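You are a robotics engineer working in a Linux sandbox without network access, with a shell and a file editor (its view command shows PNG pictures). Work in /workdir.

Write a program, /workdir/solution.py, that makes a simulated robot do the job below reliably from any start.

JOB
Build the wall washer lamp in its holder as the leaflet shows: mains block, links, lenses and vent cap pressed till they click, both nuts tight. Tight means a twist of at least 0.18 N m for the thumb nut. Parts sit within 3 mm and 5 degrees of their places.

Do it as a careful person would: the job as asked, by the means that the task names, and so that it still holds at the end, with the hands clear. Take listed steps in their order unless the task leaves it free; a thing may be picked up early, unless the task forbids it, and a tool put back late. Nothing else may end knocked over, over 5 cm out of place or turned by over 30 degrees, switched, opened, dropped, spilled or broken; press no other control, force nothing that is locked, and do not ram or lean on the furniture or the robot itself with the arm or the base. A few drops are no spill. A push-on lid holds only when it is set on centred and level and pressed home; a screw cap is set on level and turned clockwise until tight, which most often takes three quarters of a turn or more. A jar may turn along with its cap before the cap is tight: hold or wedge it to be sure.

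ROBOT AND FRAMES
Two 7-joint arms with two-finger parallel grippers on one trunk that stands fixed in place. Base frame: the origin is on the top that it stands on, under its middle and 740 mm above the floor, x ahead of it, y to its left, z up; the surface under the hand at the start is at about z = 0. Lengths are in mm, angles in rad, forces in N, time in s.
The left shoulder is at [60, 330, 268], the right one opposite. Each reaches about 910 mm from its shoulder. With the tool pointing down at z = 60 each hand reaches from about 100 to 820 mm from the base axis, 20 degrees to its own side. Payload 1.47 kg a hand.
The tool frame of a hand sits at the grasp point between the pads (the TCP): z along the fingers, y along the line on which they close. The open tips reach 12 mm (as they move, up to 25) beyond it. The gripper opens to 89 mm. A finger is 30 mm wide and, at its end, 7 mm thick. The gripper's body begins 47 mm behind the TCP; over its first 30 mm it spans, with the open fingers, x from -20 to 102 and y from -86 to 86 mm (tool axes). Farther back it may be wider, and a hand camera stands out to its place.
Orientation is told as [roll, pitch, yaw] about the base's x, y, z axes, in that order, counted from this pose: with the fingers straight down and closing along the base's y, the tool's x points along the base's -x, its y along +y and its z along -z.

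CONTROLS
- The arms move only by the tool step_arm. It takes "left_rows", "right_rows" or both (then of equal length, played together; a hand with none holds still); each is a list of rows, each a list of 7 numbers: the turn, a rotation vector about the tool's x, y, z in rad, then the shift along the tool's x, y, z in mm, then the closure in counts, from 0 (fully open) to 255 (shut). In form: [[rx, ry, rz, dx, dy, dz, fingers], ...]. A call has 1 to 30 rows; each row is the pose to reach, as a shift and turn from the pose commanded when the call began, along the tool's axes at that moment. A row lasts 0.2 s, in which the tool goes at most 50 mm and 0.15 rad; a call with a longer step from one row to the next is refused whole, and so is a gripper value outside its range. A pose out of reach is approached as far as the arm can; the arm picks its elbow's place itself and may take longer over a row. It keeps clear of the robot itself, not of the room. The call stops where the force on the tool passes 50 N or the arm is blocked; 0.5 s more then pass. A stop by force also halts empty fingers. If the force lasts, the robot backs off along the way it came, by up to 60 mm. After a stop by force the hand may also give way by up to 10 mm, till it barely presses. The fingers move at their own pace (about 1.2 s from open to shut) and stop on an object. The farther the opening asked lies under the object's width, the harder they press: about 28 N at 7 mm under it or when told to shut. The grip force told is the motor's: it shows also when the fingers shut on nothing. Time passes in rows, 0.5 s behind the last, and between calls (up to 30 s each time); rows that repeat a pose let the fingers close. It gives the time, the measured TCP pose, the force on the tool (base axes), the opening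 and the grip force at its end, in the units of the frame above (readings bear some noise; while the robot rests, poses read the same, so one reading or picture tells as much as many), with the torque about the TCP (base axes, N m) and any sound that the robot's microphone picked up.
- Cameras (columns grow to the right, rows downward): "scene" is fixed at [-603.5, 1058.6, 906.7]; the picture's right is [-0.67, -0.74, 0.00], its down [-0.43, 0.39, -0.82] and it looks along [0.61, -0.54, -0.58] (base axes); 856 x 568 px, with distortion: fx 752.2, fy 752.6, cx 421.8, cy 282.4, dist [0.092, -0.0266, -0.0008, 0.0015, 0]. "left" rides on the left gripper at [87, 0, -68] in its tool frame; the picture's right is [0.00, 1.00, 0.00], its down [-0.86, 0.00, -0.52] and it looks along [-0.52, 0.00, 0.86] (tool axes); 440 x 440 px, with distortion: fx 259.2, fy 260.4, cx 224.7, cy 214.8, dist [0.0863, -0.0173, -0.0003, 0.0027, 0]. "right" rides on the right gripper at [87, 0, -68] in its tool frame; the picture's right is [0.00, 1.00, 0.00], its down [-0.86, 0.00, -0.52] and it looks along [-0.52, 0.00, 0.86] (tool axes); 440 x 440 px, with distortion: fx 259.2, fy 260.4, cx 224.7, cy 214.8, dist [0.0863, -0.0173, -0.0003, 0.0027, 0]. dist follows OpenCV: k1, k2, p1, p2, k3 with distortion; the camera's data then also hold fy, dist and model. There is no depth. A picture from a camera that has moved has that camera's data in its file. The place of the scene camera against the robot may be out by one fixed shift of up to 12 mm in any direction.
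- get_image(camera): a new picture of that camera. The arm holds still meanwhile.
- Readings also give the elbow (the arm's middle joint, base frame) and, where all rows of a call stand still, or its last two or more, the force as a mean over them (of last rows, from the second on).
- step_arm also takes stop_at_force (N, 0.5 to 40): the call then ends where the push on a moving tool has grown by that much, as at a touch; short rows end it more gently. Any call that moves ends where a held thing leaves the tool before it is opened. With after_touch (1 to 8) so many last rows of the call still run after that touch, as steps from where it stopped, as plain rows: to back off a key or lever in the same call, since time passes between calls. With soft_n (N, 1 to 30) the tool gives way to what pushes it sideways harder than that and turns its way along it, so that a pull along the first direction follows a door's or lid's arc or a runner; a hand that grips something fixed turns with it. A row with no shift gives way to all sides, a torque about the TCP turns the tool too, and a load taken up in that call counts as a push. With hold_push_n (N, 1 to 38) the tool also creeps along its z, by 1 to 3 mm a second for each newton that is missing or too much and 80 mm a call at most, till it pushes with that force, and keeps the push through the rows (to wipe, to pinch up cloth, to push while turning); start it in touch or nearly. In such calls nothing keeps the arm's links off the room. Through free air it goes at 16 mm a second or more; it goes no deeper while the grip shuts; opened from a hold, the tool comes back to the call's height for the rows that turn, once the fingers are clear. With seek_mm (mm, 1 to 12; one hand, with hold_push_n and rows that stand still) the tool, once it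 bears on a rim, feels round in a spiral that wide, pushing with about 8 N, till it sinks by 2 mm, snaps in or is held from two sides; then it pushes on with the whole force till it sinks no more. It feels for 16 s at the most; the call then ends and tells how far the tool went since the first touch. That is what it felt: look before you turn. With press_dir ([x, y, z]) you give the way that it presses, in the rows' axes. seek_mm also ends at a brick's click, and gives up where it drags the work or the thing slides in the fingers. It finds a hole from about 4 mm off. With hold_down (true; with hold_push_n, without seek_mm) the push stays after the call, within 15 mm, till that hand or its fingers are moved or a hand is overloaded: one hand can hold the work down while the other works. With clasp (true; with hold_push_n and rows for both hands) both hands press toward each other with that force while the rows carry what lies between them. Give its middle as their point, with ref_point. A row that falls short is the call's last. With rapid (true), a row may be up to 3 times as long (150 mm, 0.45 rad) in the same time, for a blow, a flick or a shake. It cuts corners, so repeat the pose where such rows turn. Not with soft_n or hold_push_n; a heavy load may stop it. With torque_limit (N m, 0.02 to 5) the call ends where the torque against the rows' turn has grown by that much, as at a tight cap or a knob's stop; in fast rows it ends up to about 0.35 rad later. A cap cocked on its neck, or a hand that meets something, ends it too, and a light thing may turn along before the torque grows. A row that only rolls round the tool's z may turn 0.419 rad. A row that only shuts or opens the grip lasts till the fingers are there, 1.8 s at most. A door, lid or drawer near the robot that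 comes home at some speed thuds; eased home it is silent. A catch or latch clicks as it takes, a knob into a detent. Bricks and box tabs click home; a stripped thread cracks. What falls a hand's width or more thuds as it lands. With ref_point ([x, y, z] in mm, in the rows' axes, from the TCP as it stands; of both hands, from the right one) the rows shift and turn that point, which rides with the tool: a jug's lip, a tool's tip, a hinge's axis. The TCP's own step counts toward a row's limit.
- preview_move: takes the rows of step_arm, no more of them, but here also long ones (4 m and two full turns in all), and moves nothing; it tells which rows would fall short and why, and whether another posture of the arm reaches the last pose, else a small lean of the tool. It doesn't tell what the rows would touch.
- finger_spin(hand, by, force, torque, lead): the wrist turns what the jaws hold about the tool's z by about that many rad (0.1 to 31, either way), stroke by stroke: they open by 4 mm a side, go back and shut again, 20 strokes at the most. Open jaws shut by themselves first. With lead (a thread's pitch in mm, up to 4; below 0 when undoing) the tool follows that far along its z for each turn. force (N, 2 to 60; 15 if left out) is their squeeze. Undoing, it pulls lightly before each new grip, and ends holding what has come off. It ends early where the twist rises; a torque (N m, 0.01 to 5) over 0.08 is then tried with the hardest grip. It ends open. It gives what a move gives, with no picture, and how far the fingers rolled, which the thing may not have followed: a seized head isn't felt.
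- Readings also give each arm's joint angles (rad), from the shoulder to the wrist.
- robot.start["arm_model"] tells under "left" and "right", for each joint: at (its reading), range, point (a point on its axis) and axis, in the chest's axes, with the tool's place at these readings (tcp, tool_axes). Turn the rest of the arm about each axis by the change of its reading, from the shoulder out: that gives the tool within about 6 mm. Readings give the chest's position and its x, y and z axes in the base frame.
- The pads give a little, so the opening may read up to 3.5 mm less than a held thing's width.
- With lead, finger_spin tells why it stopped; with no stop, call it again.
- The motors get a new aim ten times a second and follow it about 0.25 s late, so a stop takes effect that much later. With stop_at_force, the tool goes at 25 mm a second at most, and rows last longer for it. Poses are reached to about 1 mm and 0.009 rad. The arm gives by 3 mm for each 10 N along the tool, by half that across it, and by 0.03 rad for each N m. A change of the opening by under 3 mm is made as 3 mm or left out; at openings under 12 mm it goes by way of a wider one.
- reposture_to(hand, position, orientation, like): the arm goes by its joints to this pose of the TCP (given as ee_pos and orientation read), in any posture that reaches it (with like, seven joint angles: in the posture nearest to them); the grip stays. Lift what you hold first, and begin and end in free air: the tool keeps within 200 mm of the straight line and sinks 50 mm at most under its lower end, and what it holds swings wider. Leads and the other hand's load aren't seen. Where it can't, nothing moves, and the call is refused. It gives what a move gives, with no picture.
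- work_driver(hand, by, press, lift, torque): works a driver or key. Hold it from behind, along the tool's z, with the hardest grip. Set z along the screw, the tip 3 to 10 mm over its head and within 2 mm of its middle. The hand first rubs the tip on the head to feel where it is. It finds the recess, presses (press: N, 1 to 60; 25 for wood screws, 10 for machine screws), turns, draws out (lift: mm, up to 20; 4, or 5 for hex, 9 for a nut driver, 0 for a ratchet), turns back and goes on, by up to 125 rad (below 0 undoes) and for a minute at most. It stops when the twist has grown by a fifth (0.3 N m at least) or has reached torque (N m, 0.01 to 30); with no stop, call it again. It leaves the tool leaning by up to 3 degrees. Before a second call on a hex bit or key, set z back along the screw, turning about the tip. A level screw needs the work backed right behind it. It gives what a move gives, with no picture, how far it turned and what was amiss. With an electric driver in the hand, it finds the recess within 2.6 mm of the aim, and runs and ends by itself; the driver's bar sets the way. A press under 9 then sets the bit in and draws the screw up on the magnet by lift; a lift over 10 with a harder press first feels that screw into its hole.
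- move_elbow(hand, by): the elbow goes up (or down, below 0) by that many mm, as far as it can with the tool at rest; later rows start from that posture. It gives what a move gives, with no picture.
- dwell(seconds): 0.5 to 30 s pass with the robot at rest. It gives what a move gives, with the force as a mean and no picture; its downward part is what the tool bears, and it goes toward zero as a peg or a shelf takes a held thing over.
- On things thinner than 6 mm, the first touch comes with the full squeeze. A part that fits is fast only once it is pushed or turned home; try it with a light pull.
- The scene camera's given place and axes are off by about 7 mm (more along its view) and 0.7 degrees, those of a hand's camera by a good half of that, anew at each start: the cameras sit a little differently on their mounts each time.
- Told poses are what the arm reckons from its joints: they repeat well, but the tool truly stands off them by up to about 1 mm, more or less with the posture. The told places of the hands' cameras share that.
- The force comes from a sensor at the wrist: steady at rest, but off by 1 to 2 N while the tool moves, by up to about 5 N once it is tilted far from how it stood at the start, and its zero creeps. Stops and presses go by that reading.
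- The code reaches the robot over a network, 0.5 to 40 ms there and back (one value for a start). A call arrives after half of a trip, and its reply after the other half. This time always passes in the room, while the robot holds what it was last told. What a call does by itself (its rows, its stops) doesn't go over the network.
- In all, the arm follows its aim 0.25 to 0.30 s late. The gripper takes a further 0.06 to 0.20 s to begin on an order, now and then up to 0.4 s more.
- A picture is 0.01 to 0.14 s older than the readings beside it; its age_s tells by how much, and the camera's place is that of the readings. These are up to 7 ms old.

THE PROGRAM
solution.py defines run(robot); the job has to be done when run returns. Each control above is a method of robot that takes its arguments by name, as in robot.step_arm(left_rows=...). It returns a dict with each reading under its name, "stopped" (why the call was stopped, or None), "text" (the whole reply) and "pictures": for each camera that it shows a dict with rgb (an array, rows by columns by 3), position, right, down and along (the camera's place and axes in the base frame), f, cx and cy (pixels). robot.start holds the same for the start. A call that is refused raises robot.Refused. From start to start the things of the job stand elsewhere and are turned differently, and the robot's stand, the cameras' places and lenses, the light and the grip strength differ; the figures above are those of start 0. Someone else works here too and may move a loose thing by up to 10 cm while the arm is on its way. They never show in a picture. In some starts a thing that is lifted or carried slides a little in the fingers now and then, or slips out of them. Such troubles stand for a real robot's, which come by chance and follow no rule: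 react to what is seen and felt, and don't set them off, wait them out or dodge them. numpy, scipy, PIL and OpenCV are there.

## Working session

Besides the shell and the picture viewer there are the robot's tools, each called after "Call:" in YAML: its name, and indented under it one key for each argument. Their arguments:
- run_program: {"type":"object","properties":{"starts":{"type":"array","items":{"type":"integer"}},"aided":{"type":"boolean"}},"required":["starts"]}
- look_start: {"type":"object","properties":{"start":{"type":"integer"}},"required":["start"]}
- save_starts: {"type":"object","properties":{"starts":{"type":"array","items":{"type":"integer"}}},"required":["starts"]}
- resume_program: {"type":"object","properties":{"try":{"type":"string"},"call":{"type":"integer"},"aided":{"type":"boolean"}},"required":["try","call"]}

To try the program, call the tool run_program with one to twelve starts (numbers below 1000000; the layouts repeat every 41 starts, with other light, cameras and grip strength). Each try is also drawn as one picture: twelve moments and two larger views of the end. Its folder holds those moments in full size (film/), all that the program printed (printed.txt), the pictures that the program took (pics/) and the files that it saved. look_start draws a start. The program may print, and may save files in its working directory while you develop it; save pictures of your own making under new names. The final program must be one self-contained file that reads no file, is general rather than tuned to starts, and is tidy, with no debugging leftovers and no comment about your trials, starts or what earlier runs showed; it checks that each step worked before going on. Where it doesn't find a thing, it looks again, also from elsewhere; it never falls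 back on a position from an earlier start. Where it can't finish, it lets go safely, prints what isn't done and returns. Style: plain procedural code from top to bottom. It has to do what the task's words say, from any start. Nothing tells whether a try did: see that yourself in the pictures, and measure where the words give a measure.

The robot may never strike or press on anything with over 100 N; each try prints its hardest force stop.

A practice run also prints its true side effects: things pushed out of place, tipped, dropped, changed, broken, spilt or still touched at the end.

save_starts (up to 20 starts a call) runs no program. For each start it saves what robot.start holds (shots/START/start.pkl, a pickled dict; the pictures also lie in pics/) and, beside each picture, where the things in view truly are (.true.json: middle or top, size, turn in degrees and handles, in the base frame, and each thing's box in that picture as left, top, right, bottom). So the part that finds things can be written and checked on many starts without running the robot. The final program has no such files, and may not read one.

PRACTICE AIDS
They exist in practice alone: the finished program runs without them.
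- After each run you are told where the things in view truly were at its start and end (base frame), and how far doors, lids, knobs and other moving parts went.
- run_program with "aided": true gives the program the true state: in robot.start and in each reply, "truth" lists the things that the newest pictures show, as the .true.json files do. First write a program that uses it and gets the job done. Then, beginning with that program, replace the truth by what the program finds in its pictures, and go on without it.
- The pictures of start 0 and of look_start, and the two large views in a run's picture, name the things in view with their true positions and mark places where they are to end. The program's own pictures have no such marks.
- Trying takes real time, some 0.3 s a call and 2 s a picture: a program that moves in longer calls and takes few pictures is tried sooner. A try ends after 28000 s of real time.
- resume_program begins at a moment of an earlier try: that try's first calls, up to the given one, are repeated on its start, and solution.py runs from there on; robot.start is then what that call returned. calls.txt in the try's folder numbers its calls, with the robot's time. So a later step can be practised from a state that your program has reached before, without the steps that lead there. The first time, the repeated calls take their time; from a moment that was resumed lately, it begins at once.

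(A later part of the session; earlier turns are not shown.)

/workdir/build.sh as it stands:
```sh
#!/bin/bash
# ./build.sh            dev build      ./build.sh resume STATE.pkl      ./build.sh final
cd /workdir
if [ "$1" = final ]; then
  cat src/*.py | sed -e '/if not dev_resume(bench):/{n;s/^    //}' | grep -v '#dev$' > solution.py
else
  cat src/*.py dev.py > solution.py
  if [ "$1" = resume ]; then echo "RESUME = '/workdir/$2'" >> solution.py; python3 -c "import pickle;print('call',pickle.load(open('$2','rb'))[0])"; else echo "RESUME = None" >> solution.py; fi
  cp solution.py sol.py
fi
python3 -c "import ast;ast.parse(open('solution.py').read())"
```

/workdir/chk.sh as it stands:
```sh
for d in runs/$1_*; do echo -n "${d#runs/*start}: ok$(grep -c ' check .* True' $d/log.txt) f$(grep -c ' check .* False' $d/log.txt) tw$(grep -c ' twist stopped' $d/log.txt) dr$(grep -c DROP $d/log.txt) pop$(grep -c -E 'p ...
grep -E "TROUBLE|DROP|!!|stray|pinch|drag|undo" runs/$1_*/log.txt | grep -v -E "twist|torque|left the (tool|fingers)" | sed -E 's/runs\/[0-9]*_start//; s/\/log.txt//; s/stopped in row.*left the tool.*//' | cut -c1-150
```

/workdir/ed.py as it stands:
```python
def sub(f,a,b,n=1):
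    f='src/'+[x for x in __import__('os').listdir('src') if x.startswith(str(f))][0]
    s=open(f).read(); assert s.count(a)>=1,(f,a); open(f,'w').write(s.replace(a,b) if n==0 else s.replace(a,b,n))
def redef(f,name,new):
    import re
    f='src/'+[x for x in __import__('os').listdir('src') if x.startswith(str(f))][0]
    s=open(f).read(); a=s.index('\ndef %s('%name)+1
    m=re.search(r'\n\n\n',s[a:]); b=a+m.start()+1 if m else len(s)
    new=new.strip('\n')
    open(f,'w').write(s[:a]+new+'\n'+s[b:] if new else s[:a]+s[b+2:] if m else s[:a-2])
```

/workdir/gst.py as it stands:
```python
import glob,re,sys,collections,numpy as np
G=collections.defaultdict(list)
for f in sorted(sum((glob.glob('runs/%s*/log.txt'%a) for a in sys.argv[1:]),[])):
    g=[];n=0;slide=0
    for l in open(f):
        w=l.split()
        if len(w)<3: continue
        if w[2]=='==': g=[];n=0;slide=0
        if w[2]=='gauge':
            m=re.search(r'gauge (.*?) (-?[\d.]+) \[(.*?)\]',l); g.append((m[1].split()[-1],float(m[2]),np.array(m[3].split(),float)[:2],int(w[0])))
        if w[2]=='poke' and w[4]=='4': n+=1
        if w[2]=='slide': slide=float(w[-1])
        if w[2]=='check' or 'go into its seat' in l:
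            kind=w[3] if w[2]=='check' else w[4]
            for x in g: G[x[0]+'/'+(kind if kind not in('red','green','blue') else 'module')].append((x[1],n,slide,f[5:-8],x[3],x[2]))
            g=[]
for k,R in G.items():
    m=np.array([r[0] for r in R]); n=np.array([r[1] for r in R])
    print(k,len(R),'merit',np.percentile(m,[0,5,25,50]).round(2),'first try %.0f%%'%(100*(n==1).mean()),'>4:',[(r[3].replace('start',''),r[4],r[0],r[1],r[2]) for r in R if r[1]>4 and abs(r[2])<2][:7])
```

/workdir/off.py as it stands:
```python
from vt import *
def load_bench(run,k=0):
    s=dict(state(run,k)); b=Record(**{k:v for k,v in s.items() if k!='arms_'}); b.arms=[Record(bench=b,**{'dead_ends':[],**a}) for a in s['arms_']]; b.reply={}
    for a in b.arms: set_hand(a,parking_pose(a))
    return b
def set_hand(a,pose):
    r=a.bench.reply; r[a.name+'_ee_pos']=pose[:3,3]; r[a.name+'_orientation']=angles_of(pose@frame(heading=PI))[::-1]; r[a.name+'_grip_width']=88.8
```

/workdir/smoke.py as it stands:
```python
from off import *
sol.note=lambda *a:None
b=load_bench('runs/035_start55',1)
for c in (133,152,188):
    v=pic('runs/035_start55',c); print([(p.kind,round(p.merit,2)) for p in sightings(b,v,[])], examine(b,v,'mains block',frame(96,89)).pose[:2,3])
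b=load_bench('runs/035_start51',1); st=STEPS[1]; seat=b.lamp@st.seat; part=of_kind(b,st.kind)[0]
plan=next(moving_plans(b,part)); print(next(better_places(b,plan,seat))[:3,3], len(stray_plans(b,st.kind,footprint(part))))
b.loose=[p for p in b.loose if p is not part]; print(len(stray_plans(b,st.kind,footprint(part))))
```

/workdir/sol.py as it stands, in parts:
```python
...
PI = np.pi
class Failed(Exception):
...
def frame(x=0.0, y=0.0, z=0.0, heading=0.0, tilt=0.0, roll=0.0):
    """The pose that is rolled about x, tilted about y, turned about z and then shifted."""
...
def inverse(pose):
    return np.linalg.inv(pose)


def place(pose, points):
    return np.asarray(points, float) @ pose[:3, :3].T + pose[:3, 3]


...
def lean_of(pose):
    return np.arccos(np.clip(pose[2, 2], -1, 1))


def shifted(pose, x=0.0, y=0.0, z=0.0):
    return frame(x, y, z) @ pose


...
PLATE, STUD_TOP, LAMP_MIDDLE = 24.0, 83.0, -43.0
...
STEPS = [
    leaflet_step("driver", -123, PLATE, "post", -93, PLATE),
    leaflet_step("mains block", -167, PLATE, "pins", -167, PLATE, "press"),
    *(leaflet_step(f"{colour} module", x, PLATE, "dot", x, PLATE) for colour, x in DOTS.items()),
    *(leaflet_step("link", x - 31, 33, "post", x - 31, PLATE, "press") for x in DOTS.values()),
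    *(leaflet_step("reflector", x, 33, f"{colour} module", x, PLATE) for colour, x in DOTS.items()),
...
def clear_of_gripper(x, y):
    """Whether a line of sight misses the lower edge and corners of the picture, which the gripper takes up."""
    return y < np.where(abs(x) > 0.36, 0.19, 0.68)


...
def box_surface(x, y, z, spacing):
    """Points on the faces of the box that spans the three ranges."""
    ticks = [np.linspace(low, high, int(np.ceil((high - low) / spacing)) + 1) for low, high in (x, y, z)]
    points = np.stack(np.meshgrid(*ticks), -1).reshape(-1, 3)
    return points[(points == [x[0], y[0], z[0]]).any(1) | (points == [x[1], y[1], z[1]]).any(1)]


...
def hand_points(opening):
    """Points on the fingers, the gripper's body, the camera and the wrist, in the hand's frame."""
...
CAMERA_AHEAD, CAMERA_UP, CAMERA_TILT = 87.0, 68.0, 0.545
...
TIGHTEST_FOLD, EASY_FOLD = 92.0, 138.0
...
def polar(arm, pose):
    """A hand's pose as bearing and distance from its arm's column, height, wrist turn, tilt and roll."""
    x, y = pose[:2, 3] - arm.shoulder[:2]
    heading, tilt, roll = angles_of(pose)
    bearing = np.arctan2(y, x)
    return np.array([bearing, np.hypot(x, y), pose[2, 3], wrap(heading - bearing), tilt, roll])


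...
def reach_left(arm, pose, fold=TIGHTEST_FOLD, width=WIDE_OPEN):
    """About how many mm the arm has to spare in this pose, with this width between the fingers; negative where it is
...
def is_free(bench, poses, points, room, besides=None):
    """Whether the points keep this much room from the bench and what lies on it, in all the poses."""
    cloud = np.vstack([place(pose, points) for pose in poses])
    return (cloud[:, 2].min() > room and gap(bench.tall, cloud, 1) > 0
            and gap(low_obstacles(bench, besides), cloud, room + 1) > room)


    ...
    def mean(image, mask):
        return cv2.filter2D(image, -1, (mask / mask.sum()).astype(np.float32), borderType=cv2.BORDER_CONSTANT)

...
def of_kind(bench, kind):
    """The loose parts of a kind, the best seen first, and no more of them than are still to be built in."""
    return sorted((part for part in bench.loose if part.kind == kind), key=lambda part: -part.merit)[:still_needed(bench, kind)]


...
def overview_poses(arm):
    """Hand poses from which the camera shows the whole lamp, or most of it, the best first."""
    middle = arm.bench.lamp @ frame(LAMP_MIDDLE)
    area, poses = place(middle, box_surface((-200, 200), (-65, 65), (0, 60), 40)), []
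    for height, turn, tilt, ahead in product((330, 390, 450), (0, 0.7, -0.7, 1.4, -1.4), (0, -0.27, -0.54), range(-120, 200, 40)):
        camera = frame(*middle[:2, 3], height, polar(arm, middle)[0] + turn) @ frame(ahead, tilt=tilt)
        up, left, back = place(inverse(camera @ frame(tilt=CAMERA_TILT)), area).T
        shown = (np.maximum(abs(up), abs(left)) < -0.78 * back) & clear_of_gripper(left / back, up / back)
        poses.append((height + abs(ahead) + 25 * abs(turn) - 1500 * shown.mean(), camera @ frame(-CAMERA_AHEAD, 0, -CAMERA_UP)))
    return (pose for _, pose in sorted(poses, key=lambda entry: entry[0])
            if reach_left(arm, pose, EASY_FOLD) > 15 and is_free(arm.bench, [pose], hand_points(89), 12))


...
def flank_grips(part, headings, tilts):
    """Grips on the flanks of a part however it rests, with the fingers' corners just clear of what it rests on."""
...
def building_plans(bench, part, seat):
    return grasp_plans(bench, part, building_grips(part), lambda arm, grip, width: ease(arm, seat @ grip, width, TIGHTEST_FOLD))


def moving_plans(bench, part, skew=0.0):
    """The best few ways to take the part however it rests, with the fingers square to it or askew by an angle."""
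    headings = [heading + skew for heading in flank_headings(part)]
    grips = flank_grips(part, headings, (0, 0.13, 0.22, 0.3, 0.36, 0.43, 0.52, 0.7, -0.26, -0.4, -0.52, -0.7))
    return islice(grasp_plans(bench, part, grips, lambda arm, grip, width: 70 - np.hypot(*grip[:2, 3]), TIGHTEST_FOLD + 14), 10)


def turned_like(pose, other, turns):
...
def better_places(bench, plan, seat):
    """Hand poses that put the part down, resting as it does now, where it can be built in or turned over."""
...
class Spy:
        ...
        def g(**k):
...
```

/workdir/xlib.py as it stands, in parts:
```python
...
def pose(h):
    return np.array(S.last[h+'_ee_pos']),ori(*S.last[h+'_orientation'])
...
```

```bash
cd /workdir && python3 gst.py 036 | grep nut | cut -c1-120; python3 gst.py 030 031 032 033 034| grep nut | cut -c1-120; python3 - <<'EOF'
import glob,re,numpy as np
for f in sorted(glob.glob('runs/03[78]*/log.txt')):
    P=[]
    for l in open(f):
        w=l.split()
        if w[2]=='==': P=[]; arm=w[5] if w[4]=='nut' else None
        if w[2]=='gauge': g=l.split('gauge')[1].strip()
        if w[2]=='gripped': gr=l.split('gripped')[1].strip()
        if w[2]=='poke': P.append((w[4],np.array(l.split('[')[1].split(']')[0].split(),float)))
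        if w[2]=='check' and w[3]=='nut' and len([p for p in P if p[0]=='4'])>1:
            print(f[14:-8],arm,g[:26],'n',len([p for p in P if p[0]=='4']),'first',P[0][1].round(1),'last',P[-1][1].round(1))
EOF
sed -n '/^40[0-9] /,/^43[0-9] /p' runs/038_start142/log.txt | cut -c1-230 | head -20; grep -B12 "TROUBLE put straight" runs/038_start142/log.txt | cut -c1-260 | head -14
```

```text
stud/nut 24 merit [0.49 0.59 0.74 0.79] first try 42% >4: [('036_51', 893, 0.8, 6, 0.4), ('036_51', 973, 0.73, 6, 0.2), 
stud/nut 36 merit [0.53 0.62 0.77 0.83] first try 67% >4: [('031_32', 851, 0.83, 6, 0.1), ('032_16', 1135, 0.64, 12, 0.5
107 right stud 0.81 [-1.88  0.9   0. n 2 first [ 0.2 -0.5 15.6] last [-1.2  0.1  7.9]
107 right stud 0.85 [1.32 0.41 0.  ] n 3 first [-0.2  0.  15.4] last [-1.2 -0.4  8.1]
84 left stud 0.83 [-1.77  1.    0. n 2 first [-0.4 -0.4 24.3] last [-0.7  0.2  7.7]
84 right stud 0.84 [-1.81 -0.14  0. n 3 first [ 0.1  0.  15.6] last [ 0.9 -0.2  7.5]
87 left stud 0.77 [-1.53  1.03  0. n 4 first [ 0.2  0.4 15.5] last [-0.8  0.2  8.3]
87 left stud 0.75 [ 2.14 -0.04  0. n 2 first [ 0.2  0.7 16.2] last [-0.   0.4  7.1]
89 left stud 0.91 [0.68 0.86 0.  ] n 2 first [ 0.2  0.2 15.6] last [-0.2 -0.3  8. ]
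93 right stud 0.82 [-0.38  0.11  0. n 2 first [ 0.4 -0.6 15.4] last [-0.2  0.6  7.8]
94 left stud 0.82 [-1.64  1.2   0. n 6 first [-0.2 -0.2 15.6] last [-1.5  0.3  8.2]
94 right stud 0.77 [-1.18  1.    0. n 2 first [-0.2  0.5 14.9] last [-0.1  0.5  8.7]
124 left stud 0.90 [0.55 1.45 0.  ] n 3 first [-0.2  0.1 15.8] last [-1.7 -0.2  8.2]
126 right stud 0.93 [-1.92  1.11  0. n 9 first [ 0.  -0.2 17. ] last [-1.2  0.4  9.7]
127 right stud 0.69 [-1.49  1.29  0. n 4 first [ 0.3  0.6 16.8] last [-1.2 -1.2  8.3]
127 right stud 0.76 [-2.4  -1.02  0. n 2 first [-0.1 -0.2 15.8] last [-1.3 -0.5  8.2]
133 left stud 0.70 [-0.61  0.99  0. n 2 first [ 0.4  0.  14.9] last [ 0.  -0.2  8.2]
133 left stud 0.90 [ 0.76 -1.03  0. n 5 first [ 0.3  0.2 16.4] last [-0.6  0.7  8.4]
136 right stud 0.70 [-2.3   1.07  0. n 4 first [-0.4  0.2 15.8] last [-0.8 -0.   8.6]
136 right stud 0.71 [-1.9  -0.57  0. n 2 first [ 0.1 -0.4 15.4] last [-0.9  0.7  7.7]
137 left stud 0.84 [0.39 3.04 0.  ] n 3 first [-0.2  0.3 16. ] last [ 0.  -0.7  8.9]
137 right stud 0.82 [-2.38 -0.68  0. n 4 first [-0.2 -0.2 15.8] last [-1.3  0.5  8.1]
139 left stud 0.80 [ 1.09 -0.9   0. n 4 first [-0.2  0.  15.9] last [-0.4  0.3  7.1]
140 left stud 0.80 [-1.7 -0.6  0. ] n 4 first [ 0.2 -0.4 16. ] last [-1.3 -0.   8.1]
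142 left stud 0.83 [-0.53 -0.24  0. n 4 first [-0.6 -0.1 15. ] last [-1.1 -0.3  8. ]
142 left stud 0.86 [ 1.62 -0.08  0. n 13 first [ 0.   0.  16.1] last [-1.3 -0.   7.9]
143 right stud 0.90 [1.86 0.86 0.  ] n 2 first [ 0.1  0.6 15.7] last [-0.8 -0.5  8. ]
400 576 preview [  0.95 239.83  30.22   0.     0.36  -0.  ] left hand would fall short: row 1 (row 1: the arm would meet the robot's body; short by 47.0 mm and 0.0 rad; another posture of the arm reaches the last pose)
401 576 preview [  0.95 239.83  30.22   0.     0.36  -0.  ] left hand would fall short: row 1 (row 1: the arm would meet the robot's body; short by 47.0 mm and 0.0 rad; another posture of the arm reaches the last pose)
402 576 preview [  0.95 239.83  30.22   0.     0.36  -0.  ] left hand would fall short: row 1 (row 1: the arm would meet the robot's body; short by 47.0 mm and 0.0 rad; another posture of the arm reaches the last pose)
403 576 preview [  0.95 239.83  30.22   0.     0.36  -0.  ] left hand would fall short: row 1 (row 1: the arm would meet the robot's body; short by 47.0 mm and 0.0 rad; another posture of the arm reaches the last pose)
404 576 preview [  0.95 239.83  30.22   0.8    0.36   0.  ] left hand would fall short: row 1 (row 1: the arm would meet the robot's body; short by 47.0 mm and 0.0 rad; another posture of the arm reaches the last pose)
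405 576 preview [  0.95 239.83  30.22   0.8    0.36   0.  ] left hand would fall short: row 1 (row 1: the arm would meet the robot's body; short by 47.0 mm and 0.0 rad; another posture of the arm reaches the last pose)
406 576 preview [  0.95 239.83  30.22   0.8    0.36   0.  ] left hand would fall short: row 1, 5, 6 (row 1: the arm would meet the robot's body; short by 47.0 mm and 0.0 rad; another posture of the arm reaches the last pose)
407 576 preview [  0.95 239.83  30.22   0.8    0.36   0.  ] left hand would fall short: row 1 (row 1: the arm would meet the robot's body; short by 47.0 mm and 0.0 rad; another posture of the arm reaches the last pose)
408 576 preview [  0.95 239.83  30.22   0.8    0.36   0.  ] left hand would fall short: row 1 (row 1: the arm would meet the robot's body; short by 47.0 mm and 0.0 rad; another posture of the arm reaches the last pose)
409 576 preview [  0.4  102.35  30.2    0.28   0.36   0.  ] left hand would fall short: row 1, 7, 8 (row 1: the arm would meet the robot's body; short by 47.0 mm and 0.0 rad; another posture of the arm reaches the last pose)
410 576 preview [  0.4  102.35  30.2    0.28   0.36   0.  ] left hand would fall short: row 1, 12, 13 (row 1: the arm would meet the robot's body; short by 47.0 mm and 0.0 rad; another posture of the arm reaches the last pose)
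411 576 preview [  0.4  102.35  30.2    0.28   0.36   0.  ] left hand would fall short: row 1, 7, 8 (row 1: the arm would meet the robot's body; short by 47.0 mm and 0.0 rad; another posture of the arm reaches the last pose)
412 576 preview [  0.4  102.35  30.2    0.28   0.36   0.  ] left hand would fall short: row 1, 12, 13 (row 1: the arm would meet the robot's body; short by 47.0 mm and 0.0 rad; another posture of the arm reaches the last pose)
413 576 preview [  0.4  102.35  30.2    0.28   0.36   0.  ] left hand would fall short: row 1, 7, 8 (row 1: the arm would meet the robot's body; short by 47.0 mm and 0.0 rad; another posture of the arm reaches the last pose)
413 576 TROUBLE put straight down [154.2 369.9  37.9]
416 582 relay link left [146.12 363.72] [14.27 17.19] 112.33 16.00 5.84
416 582 straighten left [ 0.14 -0.99 -1.09  3.16 -0.83  1.24  0.71]
423 592 looked link [146.12 363.72] (([146.3  364.11] 0.00 0.97 )) (0.97)
428 600 pregrasp [-0.94 -0.22] 1.00 32 25.21
431 606 gripped 16.10 20.80 [ 0.44 -0.22 -0.06] 
402 576 preview [  0.95 239.83  30.22   0.     0.36  -0.  ] left hand would fall short: row 1 (row 1: the arm would meet the robot's body; short by 47.0 mm and 0.0 rad; another posture of the arm reaches the last pose)
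403 576 preview [  0.95 239.83  30.22   0.     0.36  -0.  ] left hand would fall short: row 1 (row 1: the arm would meet the robot's body; short by 47.0 mm and 0.0 rad; another posture of the arm reaches the last pose)
404 576 preview [  0.95 239.83  30.22   0.8    0.36   0.  ] left hand would fall short: row 1 (row 1: the arm would meet the robot's body; short by 47.0 mm and 0.0 rad; another posture of the arm reaches the last pose)
405 576 preview [  0.95 239.83  30.22   0.8    0.36   0.  ] left hand would fall short: row 1 (row 1: the arm would meet the robot's body; short by 47.0 mm and 0.0 rad; another posture of the arm reaches the last pose)
406 576 preview [  0.95 239.83  30.22   0.8    0.36   0.  ] left hand would fall short: row 1, 5, 6 (row 1: the arm would meet the robot's body; short by 47.0 mm and 0.0 rad; another posture of the arm reaches the last pose)
407 576 preview [  0.95 239.83  30.22   0.8    0.36   0.  ] left hand would fall short: row 1 (row 1: the arm would meet the robot's body; short by 47.0 mm and 0.0 rad; another posture of the arm reaches the last pose)
408 576 preview [  0.95 239.83  30.22   0.8    0.36   0.  ] left hand would fall short: row 1 (row 1: the arm would meet the robot's body; short by 47.0 mm and 0.0 rad; another posture of the arm reaches the last pose)
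409 576 preview [  0.4  102.35  30.2    0.28   0.36   0.  ] left hand would fall short: row 1, 7, 8 (row 1: the arm would meet the robot's body; short by 47.0 mm and 0.0 rad; another posture of the arm reaches the last pose)
410 576 preview [  0.4  102.35  30.2    0.28   0.36   0.  ] left hand would fall short: row 1, 12, 13 (row 1: the arm would meet the robot's body; short by 47.0 mm and 0.0 rad; another posture of the arm reaches the last pose)
411 576 preview [  0.4  102.35  30.2    0.28   0.36   0.  ] left hand would fall short: row 1, 7, 8 (row 1: the arm would meet the robot's body; short by 47.0 mm and 0.0 rad; another posture of the arm reaches the last pose)
412 576 preview [  0.4  102.35  30.2    0.28   0.36   0.  ] left hand would fall short: row 1, 12, 13 (row 1: the arm would meet the robot's body; short by 47.0 mm and 0.0 rad; another posture of the arm reaches the last pose)
413 576 preview [  0.4  102.35  30.2    0.28   0.36   0.  ] left hand would fall short: row 1, 7, 8 (row 1: the arm would meet the robot's body; short by 47.0 mm and 0.0 rad; another posture of the arm reaches the last pose)
413 576 TROUBLE put straight down [154.2 369.9  37.9]
```

```bash
cd /workdir && awk '$1>=575 && $1<=625' runs/038_start133/log.txt | cut -c1-250; sed -n '585,600p' runs/038_start133/calls.txt | tr '\n' ';'; echo; grep -B6 -A6 "no room" runs/038_start138/log.txt | cut -c1-200; grep -B8 -A3 "no free way" runs/037_*/log.txt | cut -c10-220
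```

```text
577 858 gripped 36.70 27.50 [ 0.51 -0.27  0.79] 
581 862 hover 0 (0 0 0) 0 
585 870 poke 0 4 [-0.11 -0.76  0.4 ] -0.14 
590 878 top reflector [-0.42 -0.16 -0.31]
591 878 check reflector True 
593 880 !! step_arm () stopped in row 7 (left hand): the arm was blocked (arm near the other arm); the commanded pose is now the measured one
593 880 TROUBLE go stopped in row 7 (left hand): the arm was blocked (arm near the other arm); the commanded pose is now the measured one [  0.57 -11.22 -36.05]
594 881 straighten right [-0.11 -0.09  1.35  2.09  0.2   0.65 -0.22]
598 885 preview [  1.28 566.32 286.95   0.    -0.54   0.  ] row 10: the arm would meet the other arm; short by 16.0 mm and 0.035 rad; no clear posture reaches the last pose from here; it does with the tool turned by [0.07, 0.209, 0.14] rad about the 
599 885 preview [  1.28 566.32 286.95   0.    -0.54   0.  ] row 14: the arm would meet the other arm; short by 10.0 mm and 0.052 rad; no clear posture reaches the last pose from here; it does with the tool turned by [0.07, 0.209, 0.14] rad about the 
600 885 preview [  1.28 566.32 286.95   0.    -0.54   0.  ] row 15: the arm would meet the other arm; short by 17.0 mm and 0.017 rad; no clear posture reaches the last pose from here; it does with the tool turned by [0.07, 0.209, 0.14] rad about the 
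601 885 preview [  1.28 566.32 286.95   0.    -0.54   0.  ] (row 10: the arm would meet the other arm; short by 5.0 mm and 0.017 rad; no clear posture reaches the last pose from here; it does with the tool turned by [0.07, 0.209, 0.14] rad about the 
602 885 preview [  1.28 566.32 286.95   0.    -0.54   0.  ] row 10: the arm would meet the other arm; short by 14.0 mm and 0.035 rad; no clear posture reaches the last pose from here; it does with the tool turned by [0.07, 0.209, 0.14] rad about the 
606 889 checkpoint 11 real 604
609 898 straighten right [-0.21 -0.75 -0.64  2.23 -0.42  1.55  0.45]
615 904 search lens 3 3 ()
615 904 == plan lens left [ 70.18 -94.95] 35
618 908 gauge reflector 0.68 [-1.57 -1.22  0.  ] 
621 913 looked lens [ 70.18 -94.95] (([ 69.62 -94.7 ] 0.00 1.00 )) (1.00)
585 869.8 s step_arm;586 871.0 s step_arm;587 872.1 s step_arm;588 873.5 s step_arm;589 874.9 s step_arm;590 877.5 s step_arm;591 878.5 s step_arm;592 878.6 s preview_move;593 880.3 s step_arm;594 881.3 s step_arm;595 881.3 s preview_move;596 883.7 s step_arm;597 885.4 s reposture_to;598 885.5 s preview_move;599 885.5 s preview_move;600 885.5 s preview_move;
500 758 poke 0 4 [-0.12 -0.49  1.9 ] 0.43 
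505 766 top reflector [ 0.26 -0.79  0.69]
506 767 check reflector True 
510 770 checkpoint 9 real 526
510 770 relay reflector right [ 197.85 -288.71] [-38.76  29.79] 145.19 38.00 47.06
513 776 looked reflector [ 197.85 -288.71] (([ 196.64 -292.37] 0.00 0.69 )) (0.69)
513 776 TROUBLE no room for the fingers at the reflector
513 776 relay reflector right [  75.18 -191.94] [ 6.28 24.64] 138.83 38.00 52.06
513 776 straighten right [-0.15 -1.07  0.57  3.03  0.54  1.16  0.31]
519 785 looked reflector [  75.18 -191.94] (([  73.28 -192.37] 0.00 0.71 )) (0.71)
524 793 pregrasp [-0.38  0.11] 0.52 54 29.69
526 798 gripped 37.50 24.00 [-0.1   0.38  0.21] 
533 816 put [-0.1   0.2  -0.03] [-91.67  24.64] [ 0.32 -0.31 -0.42  3.04  0.55  0.58  0.8 ]
start93/log.txt-648 984 preview [ -1.39 590.71  30.03  -0.97  -0.52   0.  ] left hand would fall short: row 5, 6, 7, 8, 9, 10 (row 5: the arm would meet the other arm; short by 4.0 mm and 0.087 rad; another post
start93/log.txt-649 984 preview [ -1.39 590.71  30.03  -0.97  -0.52   0.  ] left hand would fall short: row 8, 9, 10, 11, 12 (row 8: the arm would meet the other arm; short by 16.0 mm and 0.052 rad; another post
start93/log.txt-649 984 straighten left [ 0.48  0.68  0.96  1.82 -0.66  1.   -0.64]
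start93/log.txt-653 989 preview [ -1.39 590.71  30.03  -0.97  -0.52   0.  ] left hand would fall short: row 13, 14, 15, 16, 17, 18 (row 13: the arm would meet the other arm; short by 5.0 mm and 0.017 rad; anothe
start93/log.txt-654 989 preview [ -1.39 590.71  30.03  -0.97  -0.52   0.  ] left hand would fall short: row 15, 16, 17, 18, 19, 20, 21 (row 15: the arm would meet the other arm; short by 6.0 mm and 0.035 rad; an
start93/log.txt-655 989 preview [ -1.39 590.71  30.03  -0.97  -0.52   0.  ] left hand would fall short: row 17, 18, 19 (row 17: the arm would meet the other arm; short by 10.0 mm and 0.017 rad; another posture o
start93/log.txt-656 989 preview [ -1.39 590.71  30.03  -0.97  -0.52   0.  ] left hand would fall short: row 12, 13, 14, 15, 16 (row 12: the arm would meet the other arm; short by 29.0 mm and 0.122 rad; another p
start93/log.txt-657 989 preview [ -1.39 590.71  30.03  -0.97  -0.52   0.  ] left hand would fall short: row 13, 14, 15, 16, 17, 18 (row 13: the arm would meet the other arm; short by 16.0 mm and 0.07 rad; anothe
start93/log.txt:657 989 TROUBLE the left hand has no free way
start93/log.txt-657 989 relay lens left [ 167.9  -251.86] [-56.18 -29.79] 586.82 38.00 44.94
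start93/log.txt-660 992 looked lens [ 167.9  -251.86] (([ 167.93 -251.95] 0.00 1.00 )) (1.00)
start93/log.txt-665 999 pregrasp [0.13 0.15] 1.00 54 25.77
```

```bash
cd /workdir && python3 - <<'EOF'
from ed import *
sub(7,'''    grips = flank_grips(part, headings, (0, 0.13, 0.22, 0.3, 0.36, 0.43, 0.52, 0.7, -0.26, -0.4, -0.52, -0.7))
''','''    grips = flank_grips(part, headings, (0, 0.13, 0.22, 0.3, 0.36, 0.43, 0.52, 0.7, -0.26, -0.4, -0.52, -0.7))
    if part.kind == "cover":
        grips = [(pose, shifted(grip, z=higher), width) for (pose, grip, width), higher in product(grips, (0, 18))]
''')
sub(6,'''            if reach_left(arm, pose, EASY_FOLD) > 15 and is_free(arm.bench, [pose], hand_points(89), 12))''',
'''            if reach_left(arm, pose, EASY_FOLD) > 15 and np.hypot(*(pose[:2, 3] - arm.shoulder[:2] * [1, -1])) > 245
            and is_free(arm.bench, [pose], hand_points(89), 12))''')
EOF
./build.sh; cat > t27.py <<'EOF'
from off import *
sol.note=lambda *a:None
b=load_bench('runs/038_start133',11)
for a in b.arms:
    for p in islice(overview_poses(a),2):
        cam=p@frame(CAMERA_AHEAD,0,CAMERA_UP); area=place(b.lamp@frame(LAMP_MIDDLE),box_surface((-200, 200), (-65, 65), (0, 60), 40))
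        up,left,back=place(inverse(cam@frame(tilt=CAMERA_TILT)),area).T
        print(a.name,polar(a,p),((np.maximum(abs(up), abs(left)) < -0.78 * back) & clear_of_gripper(left / back, up / back)).mean())
for run in ('038_start133','038_start126','037_start84','038_start143'):
    b=load_bench('runs/'+run,14); seat=b.lamp@STEPS[14].seat; c=of_kind(b,'cover')[0]
    leaf=[o for o in b.tall if abs(o.half[2]-190)<1][0]; foot=leaf.centre-leaf.axes@[100,0,130]
    out=[]
    for g in (32,26,20,16,13,10,6):
        c.pose=frame(foot[0]+8-29-g,c.pose[1,3],0,-PI/2); t=time.time()
        bp=next(building_plans(b,c,seat),None); mp=None if bp else next((p for p in moving_plans(b,c) if next(better_places(b,p,seat),None) is not None),None)
        out.append('%d:%s'%(g,'build' if bp else 'move z%.0f t%.0f'%(mp.grip[2,3],np.degrees(lean_of(mp.grip))) if mp else '-'))
    print(run,foot.round(),out)
EOF
python3 t27.py
```

```text
left [ -0.22 189.23 286.95  -1.61  -0.54   0.  ] 1.0
left [ -0.52 173.02 241.26   0.8   -0.27   0.  ] 0.9710144927536232
right [  1.17 598.33 301.26   1.51  -0.27   0.  ] 0.9855072463768116
right [  1.17 598.33 241.26   1.51  -0.27   0.  ] 0.927536231884058
038_start133 [434. 234.  -0.] ['32:build', '26:build', '20:move z53 t0', '16:-', '13:-', '10:-', '6:-']
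038_start126 [505.  32.  -0.] ['32:build', '26:build', '20:move z53 t0', '16:-', '13:-', '10:-', '6:-']
037_start84 [524. 309.  -0.] ['32:build', '26:build', '20:move z53 t0', '16:-', '13:-', '10:-', '6:-']
038_start143 [ 529. -325.   -0.] ['32:build', '26:build', '20:move z53 t0', '16:-', '13:-', '10:-', '6:-']
```

```bash
cd /workdir && ./build.sh && python3 smoke.py >/dev/null && echo 'DEV.drop_p, DEV.drop_lamp, DEV.drop_max, DEV.drop_kinds = 1.0, 0.5, 1, ["cover"]' >> solution.py
```

```text
(no output)
```

Call:
run_program:
  starts: [144,145,149,150,151,152,174,154]
  aided: true

```text
start 144: the program ran to its end; ended at 1577 s after 899 calls; force stops 0; side effects: none; picture: runs/039_start144/film.png
truly, at the start (base frame, mm): led driver middle [184.0, 445.0, 11.0], turned 139.0 degrees; reflector middle [599.0, -195.0, 10.0], turned 91.0 degrees; led module middle [382.0, 334.0, 7.0], turned 40.0 degrees; reflector middle [426.0, -428.0, 10.0], turned -144.0 degrees; led module middle [350.0, 550.0, 7.0], turned -73.0 degrees; reflector middle [87.0, 123.0, 10.0], turned -65.0 degrees; lamp cover middle [438.0, 100.0, 26.0], turned -85.0 degrees; mains block middle [231.0, 373.0, 9.0], turned 107.0 degrees; bridge link middle [186.0, 103.0, 7.0], turned -129.0 degrees; collimator lens middle [249.0, -255.0, 8.0], turned -3.0 degrees; bridge link middle [317.0, 344.0, 7.0], turned -90.0 degrees; collimator lens middle [314.0, -339.0, 8.0], turned -77.0 degrees; bridge link middle [471.0, 381.0, 7.0], turned 172.0 degrees; collimator lens middle [306.0, -203.0, 8.0], turned -92.0 degrees; thumb nut middle [389.0, -101.0, 9.0], turned 49.0 degrees; thumb nut middle [248.0, -154.0, 9.0], turned -97.0 degrees
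truly, at the end (base frame, mm): lamp cover middle [285.0, 104.0, 49.0], turned -90.0 degrees; collimator lens middle [286.0, 57.0, 57.0], turned -26.0 degrees; collimator lens middle [286.0, -4.0, 57.0], turned 13.0 degrees; collimator lens middle [284.0, 120.0, 57.0], turned -24.0 degrees; thumb nut middle [285.0, 248.0, 75.0], turned -17.0 degrees; thumb nut middle [285.0, -48.0, 75.0], turned -139.0 degrees; vent cap middle [285.0, 190.0, 74.0], turned -121.0 degrees
The lamp is built.

start 145: the program ran to its end; ended at 1792 s after 1113 calls; force stops 0; side effects: none; picture: runs/039_start145/film.png
truly, at the start (base frame, mm): led driver middle [187.0, 168.0, 11.0], turned -11.0 degrees; led module middle [269.0, 131.0, 7.0], turned -72.0 degrees; reflector middle [449.0, -491.0, 10.0], turned 2.0 degrees; led module middle [609.0, 111.0, 7.0], turned 134.0 degrees; reflector middle [353.0, -385.0, 10.0], turned 116.0 degrees; led module middle [460.0, 64.0, 7.0], turned 159.0 degrees; reflector middle [356.0, -574.0, 10.0], turned 132.0 degrees; lamp cover middle [437.0, -164.0, 26.0], turned 86.0 degrees; mains block middle [453.0, 265.0, 9.0], turned 85.0 degrees; bridge link middle [620.0, 187.0, 7.0], turned 133.0 degrees; bridge link middle [352.0, 249.0, 7.0], turned -155.0 degrees; collimator lens middle [252.0, -408.0, 8.0], turned -174.0 degrees; bridge link middle [366.0, 372.0, 7.0], turned -51.0 degrees; collimator lens middle [320.0, -479.0, 8.0], turned 87.0 degrees; thumb nut middle [139.0, -245.0, 9.0], turned 15.0 degrees; thumb nut middle [501.0, -445.0, 9.0], turned -151.0 degrees
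truly, at the end (base frame, mm): lamp cover middle [285.0, -95.0, 49.0], turned -90.0 degrees; collimator lens middle [284.0, -144.0, 57.0], turned -148.0 degrees; collimator lens middle [284.0, -205.0, 57.0], turned -62.0 degrees; collimator lens middle [284.0, -82.0, 57.0], turned -109.0 degrees; thumb nut middle [285.0, -248.0, 75.0], turned 48.0 degrees; thumb nut middle [284.0, 48.0, 75.0], turned -98.0 degrees; vent cap middle [284.0, -9.0, 74.0], turned -118.0 degrees
The lamp is built.

start 149: the program ran to its end; ended at 1700 s after 978 calls; force stops 0; side effects: none; picture: runs/039_start149/film.png
truly, at the start (base frame, mm): led driver middle [289.0, 735.0, 11.0], turned 35.0 degrees; led module middle [486.0, 599.0, 7.0], turned 151.0 degrees; reflector middle [123.0, 121.0, 10.0], turned -108.0 degrees; reflector middle [163.0, 267.0, 10.0], turned -54.0 degrees; led module middle [251.0, 493.0, 7.0], turned -36.0 degrees; reflector middle [333.0, -263.0, 10.0], turned -38.0 degrees; lamp cover middle [417.0, 126.0, 26.0], turned -97.0 degrees; mains block middle [410.0, 436.0, 9.0], turned -103.0 degrees; bridge link middle [430.0, 682.0, 7.0], turned -113.0 degrees; collimator lens middle [523.0, 12.0, 8.0], turned 115.0 degrees; bridge link middle [357.0, 491.0, 7.0], turned -140.0 degrees; collimator lens middle [94.0, -109.0, 8.0], turned -157.0 degrees; bridge link middle [383.0, 551.0, 7.0], turned 4.0 degrees; collimator lens middle [311.0, -181.0, 8.0], turned 6.0 degrees; thumb nut middle [351.0, -105.0, 9.0], turned 152.0 degrees; thumb nut middle [503.0, -286.0, 9.0], turned -24.0 degrees
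truly, at the end (base frame, mm): lamp cover middle [285.0, 206.0, 49.0], turned -90.0 degrees; collimator lens middle [285.0, 157.0, 57.0], turned 70.0 degrees; collimator lens middle [285.0, 221.0, 57.0], turned -156.0 degrees; collimator lens middle [285.0, 96.0, 57.0], turned -16.0 degrees; thumb nut middle [284.0, 349.0, 75.0], turned -97.0 degrees; thumb nut middle [285.0, 53.0, 75.0], turned -6.0 degrees; vent cap middle [285.0, 292.0, 74.0], turned -72.0 degrees
The lamp is built.

start 150: the program ran to its end; ended at 1793 s after 1027 calls; force stops 0; side effects: none; picture: runs/039_start150/film.png
truly, at the start (base frame, mm): led driver middle [221.0, 602.0, 11.0], turned 110.0 degrees; led module middle [447.0, 315.0, 7.0], turned -172.0 degrees; reflector middle [17.0, -231.0, 10.0], turned -2.0 degrees; led module middle [514.0, 487.0, 7.0], turned 176.0 degrees; reflector middle [401.0, -288.0, 10.0], turned 30.0 degrees; led module middle [146.0, 151.0, 7.0], turned -7.0 degrees; reflector middle [279.0, -143.0, 10.0], turned 5.0 degrees; lamp cover middle [352.0, 261.0, 26.0], turned -82.0 degrees; mains block middle [137.0, 248.0, 9.0], turned -86.0 degrees; bridge link middle [85.0, 200.0, 7.0], turned -174.0 degrees; collimator lens middle [99.0, 35.0, 8.0], turned -86.0 degrees; bridge link middle [449.0, 589.0, 7.0], turned -110.0 degrees; collimator lens middle [522.0, -274.0, 8.0], turned -10.0 degrees; collimator lens middle [150.0, -43.0, 8.0], turned 112.0 degrees; thumb nut middle [365.0, 28.0, 9.0], turned -33.0 degrees; thumb nut middle [272.0, -335.0, 9.0], turned 38.0 degrees
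truly, at the end (base frame, mm): lamp cover middle [236.0, 154.0, 49.0], turned -90.0 degrees; collimator lens middle [236.0, 169.0, 57.0], turned 162.0 degrees; collimator lens middle [237.0, 46.0, 57.0], turned 35.0 degrees; collimator lens middle [235.0, 107.0, 57.0], turned 45.0 degrees; thumb nut middle [235.0, 299.0, 75.0], turned -99.0 degrees; thumb nut middle [236.0, 3.0, 75.0], turned -9.0 degrees; vent cap middle [236.0, 240.0, 74.0], turned -123.0 degrees
The lamp is built.

start 151: the program ran to its end; ended at 1657 s after 978 calls; force stops 0; side effects: none; picture: runs/039_start151/film.png
truly, at the start (base frame, mm): led driver middle [475.0, 366.0, 11.0], turned -66.0 degrees; led module middle [584.0, 427.0, 7.0], turned 52.0 degrees; reflector middle [405.0, -290.0, 10.0], turned 166.0 degrees; led module middle [304.0, 358.0, 7.0], turned -25.0 degrees; led module middle [260.0, 449.0, 7.0], turned 83.0 degrees; reflector middle [482.0, -90.0, 10.0], turned -130.0 degrees; lamp cover middle [430.0, 122.0, 26.0], turned -80.0 degrees; mains block middle [165.0, 219.0, 9.0], turned -87.0 degrees; bridge link middle [188.0, 431.0, 7.0], turned -38.0 degrees; collimator lens middle [223.0, -147.0, 8.0], turned 116.0 degrees; bridge link middle [363.0, 393.0, 7.0], turned -14.0 degrees; collimator lens middle [305.0, -207.0, 8.0], turned -117.0 degrees; bridge link middle [296.0, 534.0, 7.0], turned -133.0 degrees; collimator lens middle [400.0, -439.0, 8.0], turned 136.0 degrees; thumb nut middle [422.0, -141.0, 9.0], turned 95.0 degrees; thumb nut middle [368.0, -110.0, 9.0], turned 96.0 degrees
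truly, at the end (base frame, mm): lamp cover middle [286.0, 105.0, 49.0], turned -90.0 degrees; collimator lens middle [286.0, 58.0, 57.0], turned 95.0 degrees; collimator lens middle [286.0, -5.0, 57.0], turned -139.0 degrees; collimator lens middle [285.0, 120.0, 57.0], turned -110.0 degrees; thumb nut middle [284.0, 248.0, 75.0], turned 26.0 degrees; thumb nut middle [286.0, -48.0, 75.0], turned 29.0 degrees; vent cap middle [285.0, 191.0, 74.0], turned -22.0 degrees
The lamp is built.

start 152: the program ran to its end; ended at 1565 s after 1115 calls; force stops 0; side effects: none; picture: runs/039_start152/film.png
truly, at the start (base frame, mm): led driver middle [280.0, 243.0, 11.0], turned 100.0 degrees; led module middle [88.0, 93.0, 7.0], turned -56.0 degrees; reflector middle [285.0, -692.0, 10.0], turned -63.0 degrees; led module middle [248.0, 43.0, 7.0], turned -69.0 degrees; reflector middle [173.0, -142.0, 10.0], turned 117.0 degrees; led module middle [115.0, -219.0, 7.0], turned -5.0 degrees; reflector middle [414.0, -530.0, 10.0], turned 27.0 degrees; lamp cover middle [417.0, -160.0, 26.0], turned -92.0 degrees; mains block middle [74.0, -114.0, 9.0], turned -120.0 degrees; bridge link middle [494.0, -44.0, 7.0], turned -43.0 degrees; collimator lens middle [172.0, -639.0, 8.0], turned -75.0 degrees; bridge link middle [389.0, 298.0, 7.0], turned -16.0 degrees; collimator lens middle [418.0, -600.0, 8.0], turned 42.0 degrees; bridge link middle [339.0, 145.0, 7.0], turned 12.0 degrees; collimator lens middle [436.0, -382.0, 8.0], turned 84.0 degrees; thumb nut middle [236.0, -440.0, 9.0], turned -62.0 degrees
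truly, at the end (base frame, mm): led module middle [286.0, -243.0, 31.0], turned -90.0 degrees; led module middle [286.0, -305.0, 31.0], turned 90.0 degrees; lamp cover middle [286.0, -197.0, 70.0], turned -89.0 degrees; thumb nut middle [236.0, -440.0, 9.0], turned -62.0 degrees; thumb nut middle [282.0, -514.0, 9.0], turned 154.0 degrees; vent cap middle [455.0, -453.0, 8.0], turned 47.0 degrees
Stopped: no cover is to be seen. Not built in: cover, nut, nut, vent cap.

start 174: the program ran to its end; ended at 1908 s after 1180 calls; force stops 0; side effects: none; picture: runs/039_start174/film.png
truly, at the start (base frame, mm): led driver middle [154.0, 731.0, 11.0], turned -31.0 degrees; led module middle [322.0, 696.0, 7.0], turned -52.0 degrees; reflector middle [467.0, -81.0, 10.0], turned -155.0 degrees; led module middle [201.0, 523.0, 7.0], turned -100.0 degrees; reflector middle [259.0, -31.0, 10.0], turned 68.0 degrees; led module middle [370.0, 574.0, 7.0], turned 136.0 degrees; reflector middle [118.0, 207.0, 10.0], turned 89.0 degrees; lamp cover middle [384.0, 232.0, 26.0], turned 85.0 degrees; mains block middle [445.0, 500.0, 9.0], turned -145.0 degrees; bridge link middle [125.0, 485.0, 7.0], turned 111.0 degrees; collimator lens middle [75.0, -223.0, 8.0], turned -135.0 degrees; bridge link middle [307.0, 357.0, 7.0], turned 2.0 degrees; collimator lens middle [71.0, -95.0, 8.0], turned 132.0 degrees; bridge link middle [322.0, 470.0, 7.0], turned 136.0 degrees; collimator lens middle [2.0, 101.0, 8.0], turned 48.0 degrees; thumb nut middle [340.0, -24.0, 9.0], turned 105.0 degrees
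truly, at the end (base frame, mm): lamp cover middle [236.0, 255.0, 49.0], turned -90.0 degrees; collimator lens middle [235.0, 146.0, 57.0], turned 135.0 degrees; collimator lens middle [236.0, 269.0, 57.0], turned 131.0 degrees; collimator lens middle [236.0, 207.0, 57.0], turned -155.0 degrees; thumb nut middle [235.0, 399.0, 75.0], turned -142.0 degrees; thumb nut middle [235.0, 103.0, 75.0], turned -83.0 degrees; vent cap middle [236.0, 341.0, 74.0], turned -33.0 degrees
The lamp is built.

start 154: the program ran to its end; ended at 2898 s after 2211 calls; force stops 0; side effects: none; picture: runs/039_start154/film.png
truly, at the start (base frame, mm): led driver middle [570.0, 572.0, 11.0], turned 135.0 degrees; led module middle [157.0, 400.0, 7.0], turned -60.0 degrees; reflector middle [113.0, 22.0, 10.0], turned -177.0 degrees; led module middle [342.0, 837.0, 7.0], turned 24.0 degrees; reflector middle [71.0, 189.0, 10.0], turned -37.0 degrees; led module middle [153.0, 225.0, 7.0], turned -140.0 degrees; reflector middle [355.0, -36.0, 10.0], turned -75.0 degrees; lamp cover middle [421.0, 303.0, 26.0], turned -86.0 degrees; bridge link middle [458.0, 560.0, 7.0], turned 57.0 degrees; collimator lens middle [447.0, 48.0, 8.0], turned -168.0 degrees; bridge link middle [306.0, 567.0, 7.0], turned 159.0 degrees; collimator lens middle [281.0, 69.0, 8.0], turned 26.0 degrees; collimator lens middle [427.0, -89.0, 8.0], turned 172.0 degrees; thumb nut middle [482.0, -52.0, 9.0], turned 81.0 degrees; thumb nut middle [161.0, 163.0, 9.0], turned 8.0 degrees; vent cap middle [364.0, 100.0, 8.0], turned -110.0 degrees
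truly, at the end (base frame, mm): led driver middle [286.0, 380.0, 35.0], turned -90.0 degrees; led module middle [285.0, 318.0, 31.0], turned -90.0 degrees; reflector middle [284.0, 256.0, 43.0], turned 93.0 degrees; led module middle [284.0, 256.0, 31.0], turned -90.0 degrees; reflector middle [284.0, 195.0, 43.0], turned 29.0 degrees; led module middle [284.0, 195.0, 31.0], turned -90.0 degrees; reflector middle [284.0, 318.0, 43.0], turned -121.0 degrees; lamp cover middle [437.0, 300.0, 23.0], turned -91.0 degrees; mains block middle [285.0, 424.0, 33.0], turned 90.0 degrees; bridge link middle [285.0, 288.0, 40.0], turned -90.0 degrees; collimator lens middle [284.0, 318.0, 57.0], turned 147.0 degrees; bridge link middle [285.0, 350.0, 40.0], turned -90.0 degrees; collimator lens middle [284.0, 195.0, 57.0], turned -19.0 degrees; bridge link middle [285.0, 226.0, 40.0], turned 90.0 degrees; collimator lens middle [284.0, 256.0, 57.0], turned 128.0 degrees; thumb nut middle [482.0, -52.0, 9.0], turned 81.0 degrees
Stopped: the cover is not where it was. Not built in: cover, nut, nut, vent cap.
```

```bash
cd /workdir; for s in 144 145 149 150 151 152 174 154; do echo "== $s"; awk '/checkpoint 14/{p=1} /checkpoint 15/{p=0} p' runs/039_start$s/log.txt | grep -E "DELIB|DROP|TROUBLE|stray|pinch|drag|relay|looked|check " | cut -c1-170 | head -9; done; grep -c "arm near" runs/039_start174/log.txt
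```

```text
== 144
700 994 looked cover [439.02  97.95] (([438.76  94.66] 0.00 0.89 | off [-0.9 -0.2  0.8] turn -1 tilt 0)) (0.84)
711 1006 DELIBERATE row cover [-36.51 154.15  72.2 ]
712 1008 DROP cover [438.6  94.1 109.2] 49.70 None
712 1008 TROUBLE the cover left the fingers
730 1032 looked cover [437.79  95.08] (([437.08  94.4 ] 0.00 0.88 | off [0.9 0.4 0.8] turn -0 tilt 0)) (0.78)
758 1075 check cover True | off [1.9 0.6 0.8] turn 0 tilt 0
== 145
853 1132 looked cover [ 438.45 -158.69] (([ 437.15 -158.67] 0.00 0.93 | off [-0.8 -0.2  0.8] turn -0 tilt 0)) (0.85)
864 1144 DELIBERATE row cover [ 13.84 150.23  72.66]
865 1146 DROP cover [ 430.6 -154.   110.2] 49.60 None
865 1146 TROUBLE the cover left the fingers
878 1163 looked cover [ 437.92 -161.53] (([ 436.73 -159.71] 0.00 0.94 | off [-0.8 -0.6  0.8] turn -1 tilt 0)) (0.88)
906 1210 check cover True | off [-0.7  0.3  0.8] turn -0 tilt 0
== 149
730 1037 looked cover [417.09 121.94] (([416.64 122.67] 0.00 0.94 | off [ 1.2 -0.1  0.8] turn 0 tilt 0)) (0.90)
741 1049 DELIBERATE row cover [ 35.51 131.53  71.4 ]
742 1051 DROP cover [416.  122.4 109.9] 49.70 None
742 1051 TROUBLE the cover left the fingers
760 1083 looked cover [420.11 117.49] (([420.91 118.65] 0.00 0.94 | off [ 1.2 -0.5  0.8] turn -1 tilt 0)) (0.90)
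786 1122 check cover True | off [-0.2  0.6  0.8] turn -0 tilt 0
== 150
823 1207 looked cover [352.51 256.64] (([351.71 255.44] 0.00 0.88 | off [-1.   1.   0.8] turn 0 tilt 0)) (0.76)
834 1220 DELIBERATE row cover [-90.46 176.4   65.11]
835 1222 DROP cover [421.2 179.5 104.7] 49.50 None
835 1222 TROUBLE the cover left the fingers
850 1238 looked cover [378.12 208.91] (([377.82 208.73] 0.00 0.87 | off [-0.7  0.9  0.8] turn -0 tilt 0)) (0.73)
892 1302 check cover True | off [0.3 0.5 0.8] turn 0 tilt 0
== 151
728 1014 looked cover [431.41 118.46] (([431.16 117.88] 0.00 0.92 | off [ 0.2 -0.4  0.8] turn -1 tilt 0)) (0.83)
739 1026 DELIBERATE row cover [-11.59 182.74  64.27]
740 1028 DROP cover [475.1  55.9 103.8] 49.70 None
740 1028 TROUBLE the cover left the fingers
752 1039 looked cover [463.    77.52] (([462.53  77.62] 0.00 0.89 | off [0.1 0.2 0.8] turn -0 tilt 0)) (0.78)
798 1105 check cover True | off [0.2 0.5 0.8] turn 0 tilt 0
== 152
826 1160 looked cover [ 416.83 -163.73] (([ 417.52 -163.81] 0.00 0.88 | off [ 0.7 -0.6  0.8] turn -0 tilt 0)) (0.75)
839 1176 DELIBERATE row cover [-42.25   0.24  96.  ]
840 1178 DROP cover [ 286.9 -201.3  133.9] 48.70 None
840 1178 TROUBLE the cover left the fingers
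865 1219 stray cover [-42.14   0.7   71.  ] 26272 0 | T lamp cover [285.0, -197.0] yaw -89.0 tilt 0 z [44.0, 95.0]
868 1221 stray cover [-41.77   0.21  71.  ] 26424 0 | T lamp cover [285.0, -197.0] yaw -89.0 tilt 0 z [44.0, 95.0]
872 1233 drag 0.21 [79.26  1.35 14.6 ]
880 1244 stray cover [-41.22   1.02  71.  ] 26425 0 | T lamp cover [285.0, -197.0] yaw -89.0 tilt 0 z [44.0, 95.0]
883 1245 stray cover [-41.57   1.4   71.  ] 26684 0 | T lamp cover [285.0, -197.0] yaw -89.0 tilt 0 z [44.0, 95.0]
== 174
744 1051 looked cover [385.63 236.48] (([385.28 236.57] 0.00 0.88 | off [-0.2  0.9  0.8] turn -0 tilt 0)) (0.76)
755 1064 DELIBERATE row cover [-29.48 132.53 116.3 ]
756 1066 DROP cover [363.5 235.8 153.9] 49.60 None
756 1066 TROUBLE the cover left the fingers
773 1089 looked cover [369.13 232.96] (([369.35 233.33] 0.00 0.89 | off [-0.3  1.2  0.8] turn 0 tilt 0)) (0.78)
801 1134 check cover True | off [-0.2  0.5  0.8] turn 0 tilt 0
== 154
787 1137 looked cover [421.85 298.69] (([421.34 297.87] 0.00 0.85 | off [-0.6  0.   0.8] turn -0 tilt 0)) (0.72)
798 1151 DELIBERATE lamp cover [-40.92  14.94  94.97]
799 1153 DROP cover [286.1 298.6 132.7] 49.60 None
799 1153 TROUBLE the cover left the fingers
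821 1182 stray cover [-175.67  -15.58   51.  ] 496 33 | T lamp cover [437.0, 300.0] yaw -91.0 tilt 178 z [-9.0, 54.0]
826 1195 pinch [-164.69  -13.86   73.9 ] 0.00 -0.09 17.95 0.00
899 1303 looked cover [438.62 273.1 ] () (0.08)
899 1303 TROUBLE the cover is not where it was
965 1377 looked cover [439.32 272.69] () (0.21)
0
```

```bash
cd /workdir && python3 - <<'EOF'
import cv2,glob,numpy as np
ims=[]
for s in (152,154):
    im=cv2.imread('runs/039_start%d/film.png'%s); ims.append(im[600:1000,18:622])
cv2.imwrite('v/a.png',np.hstack(ims))
EOF
```

```text
(no output)
```

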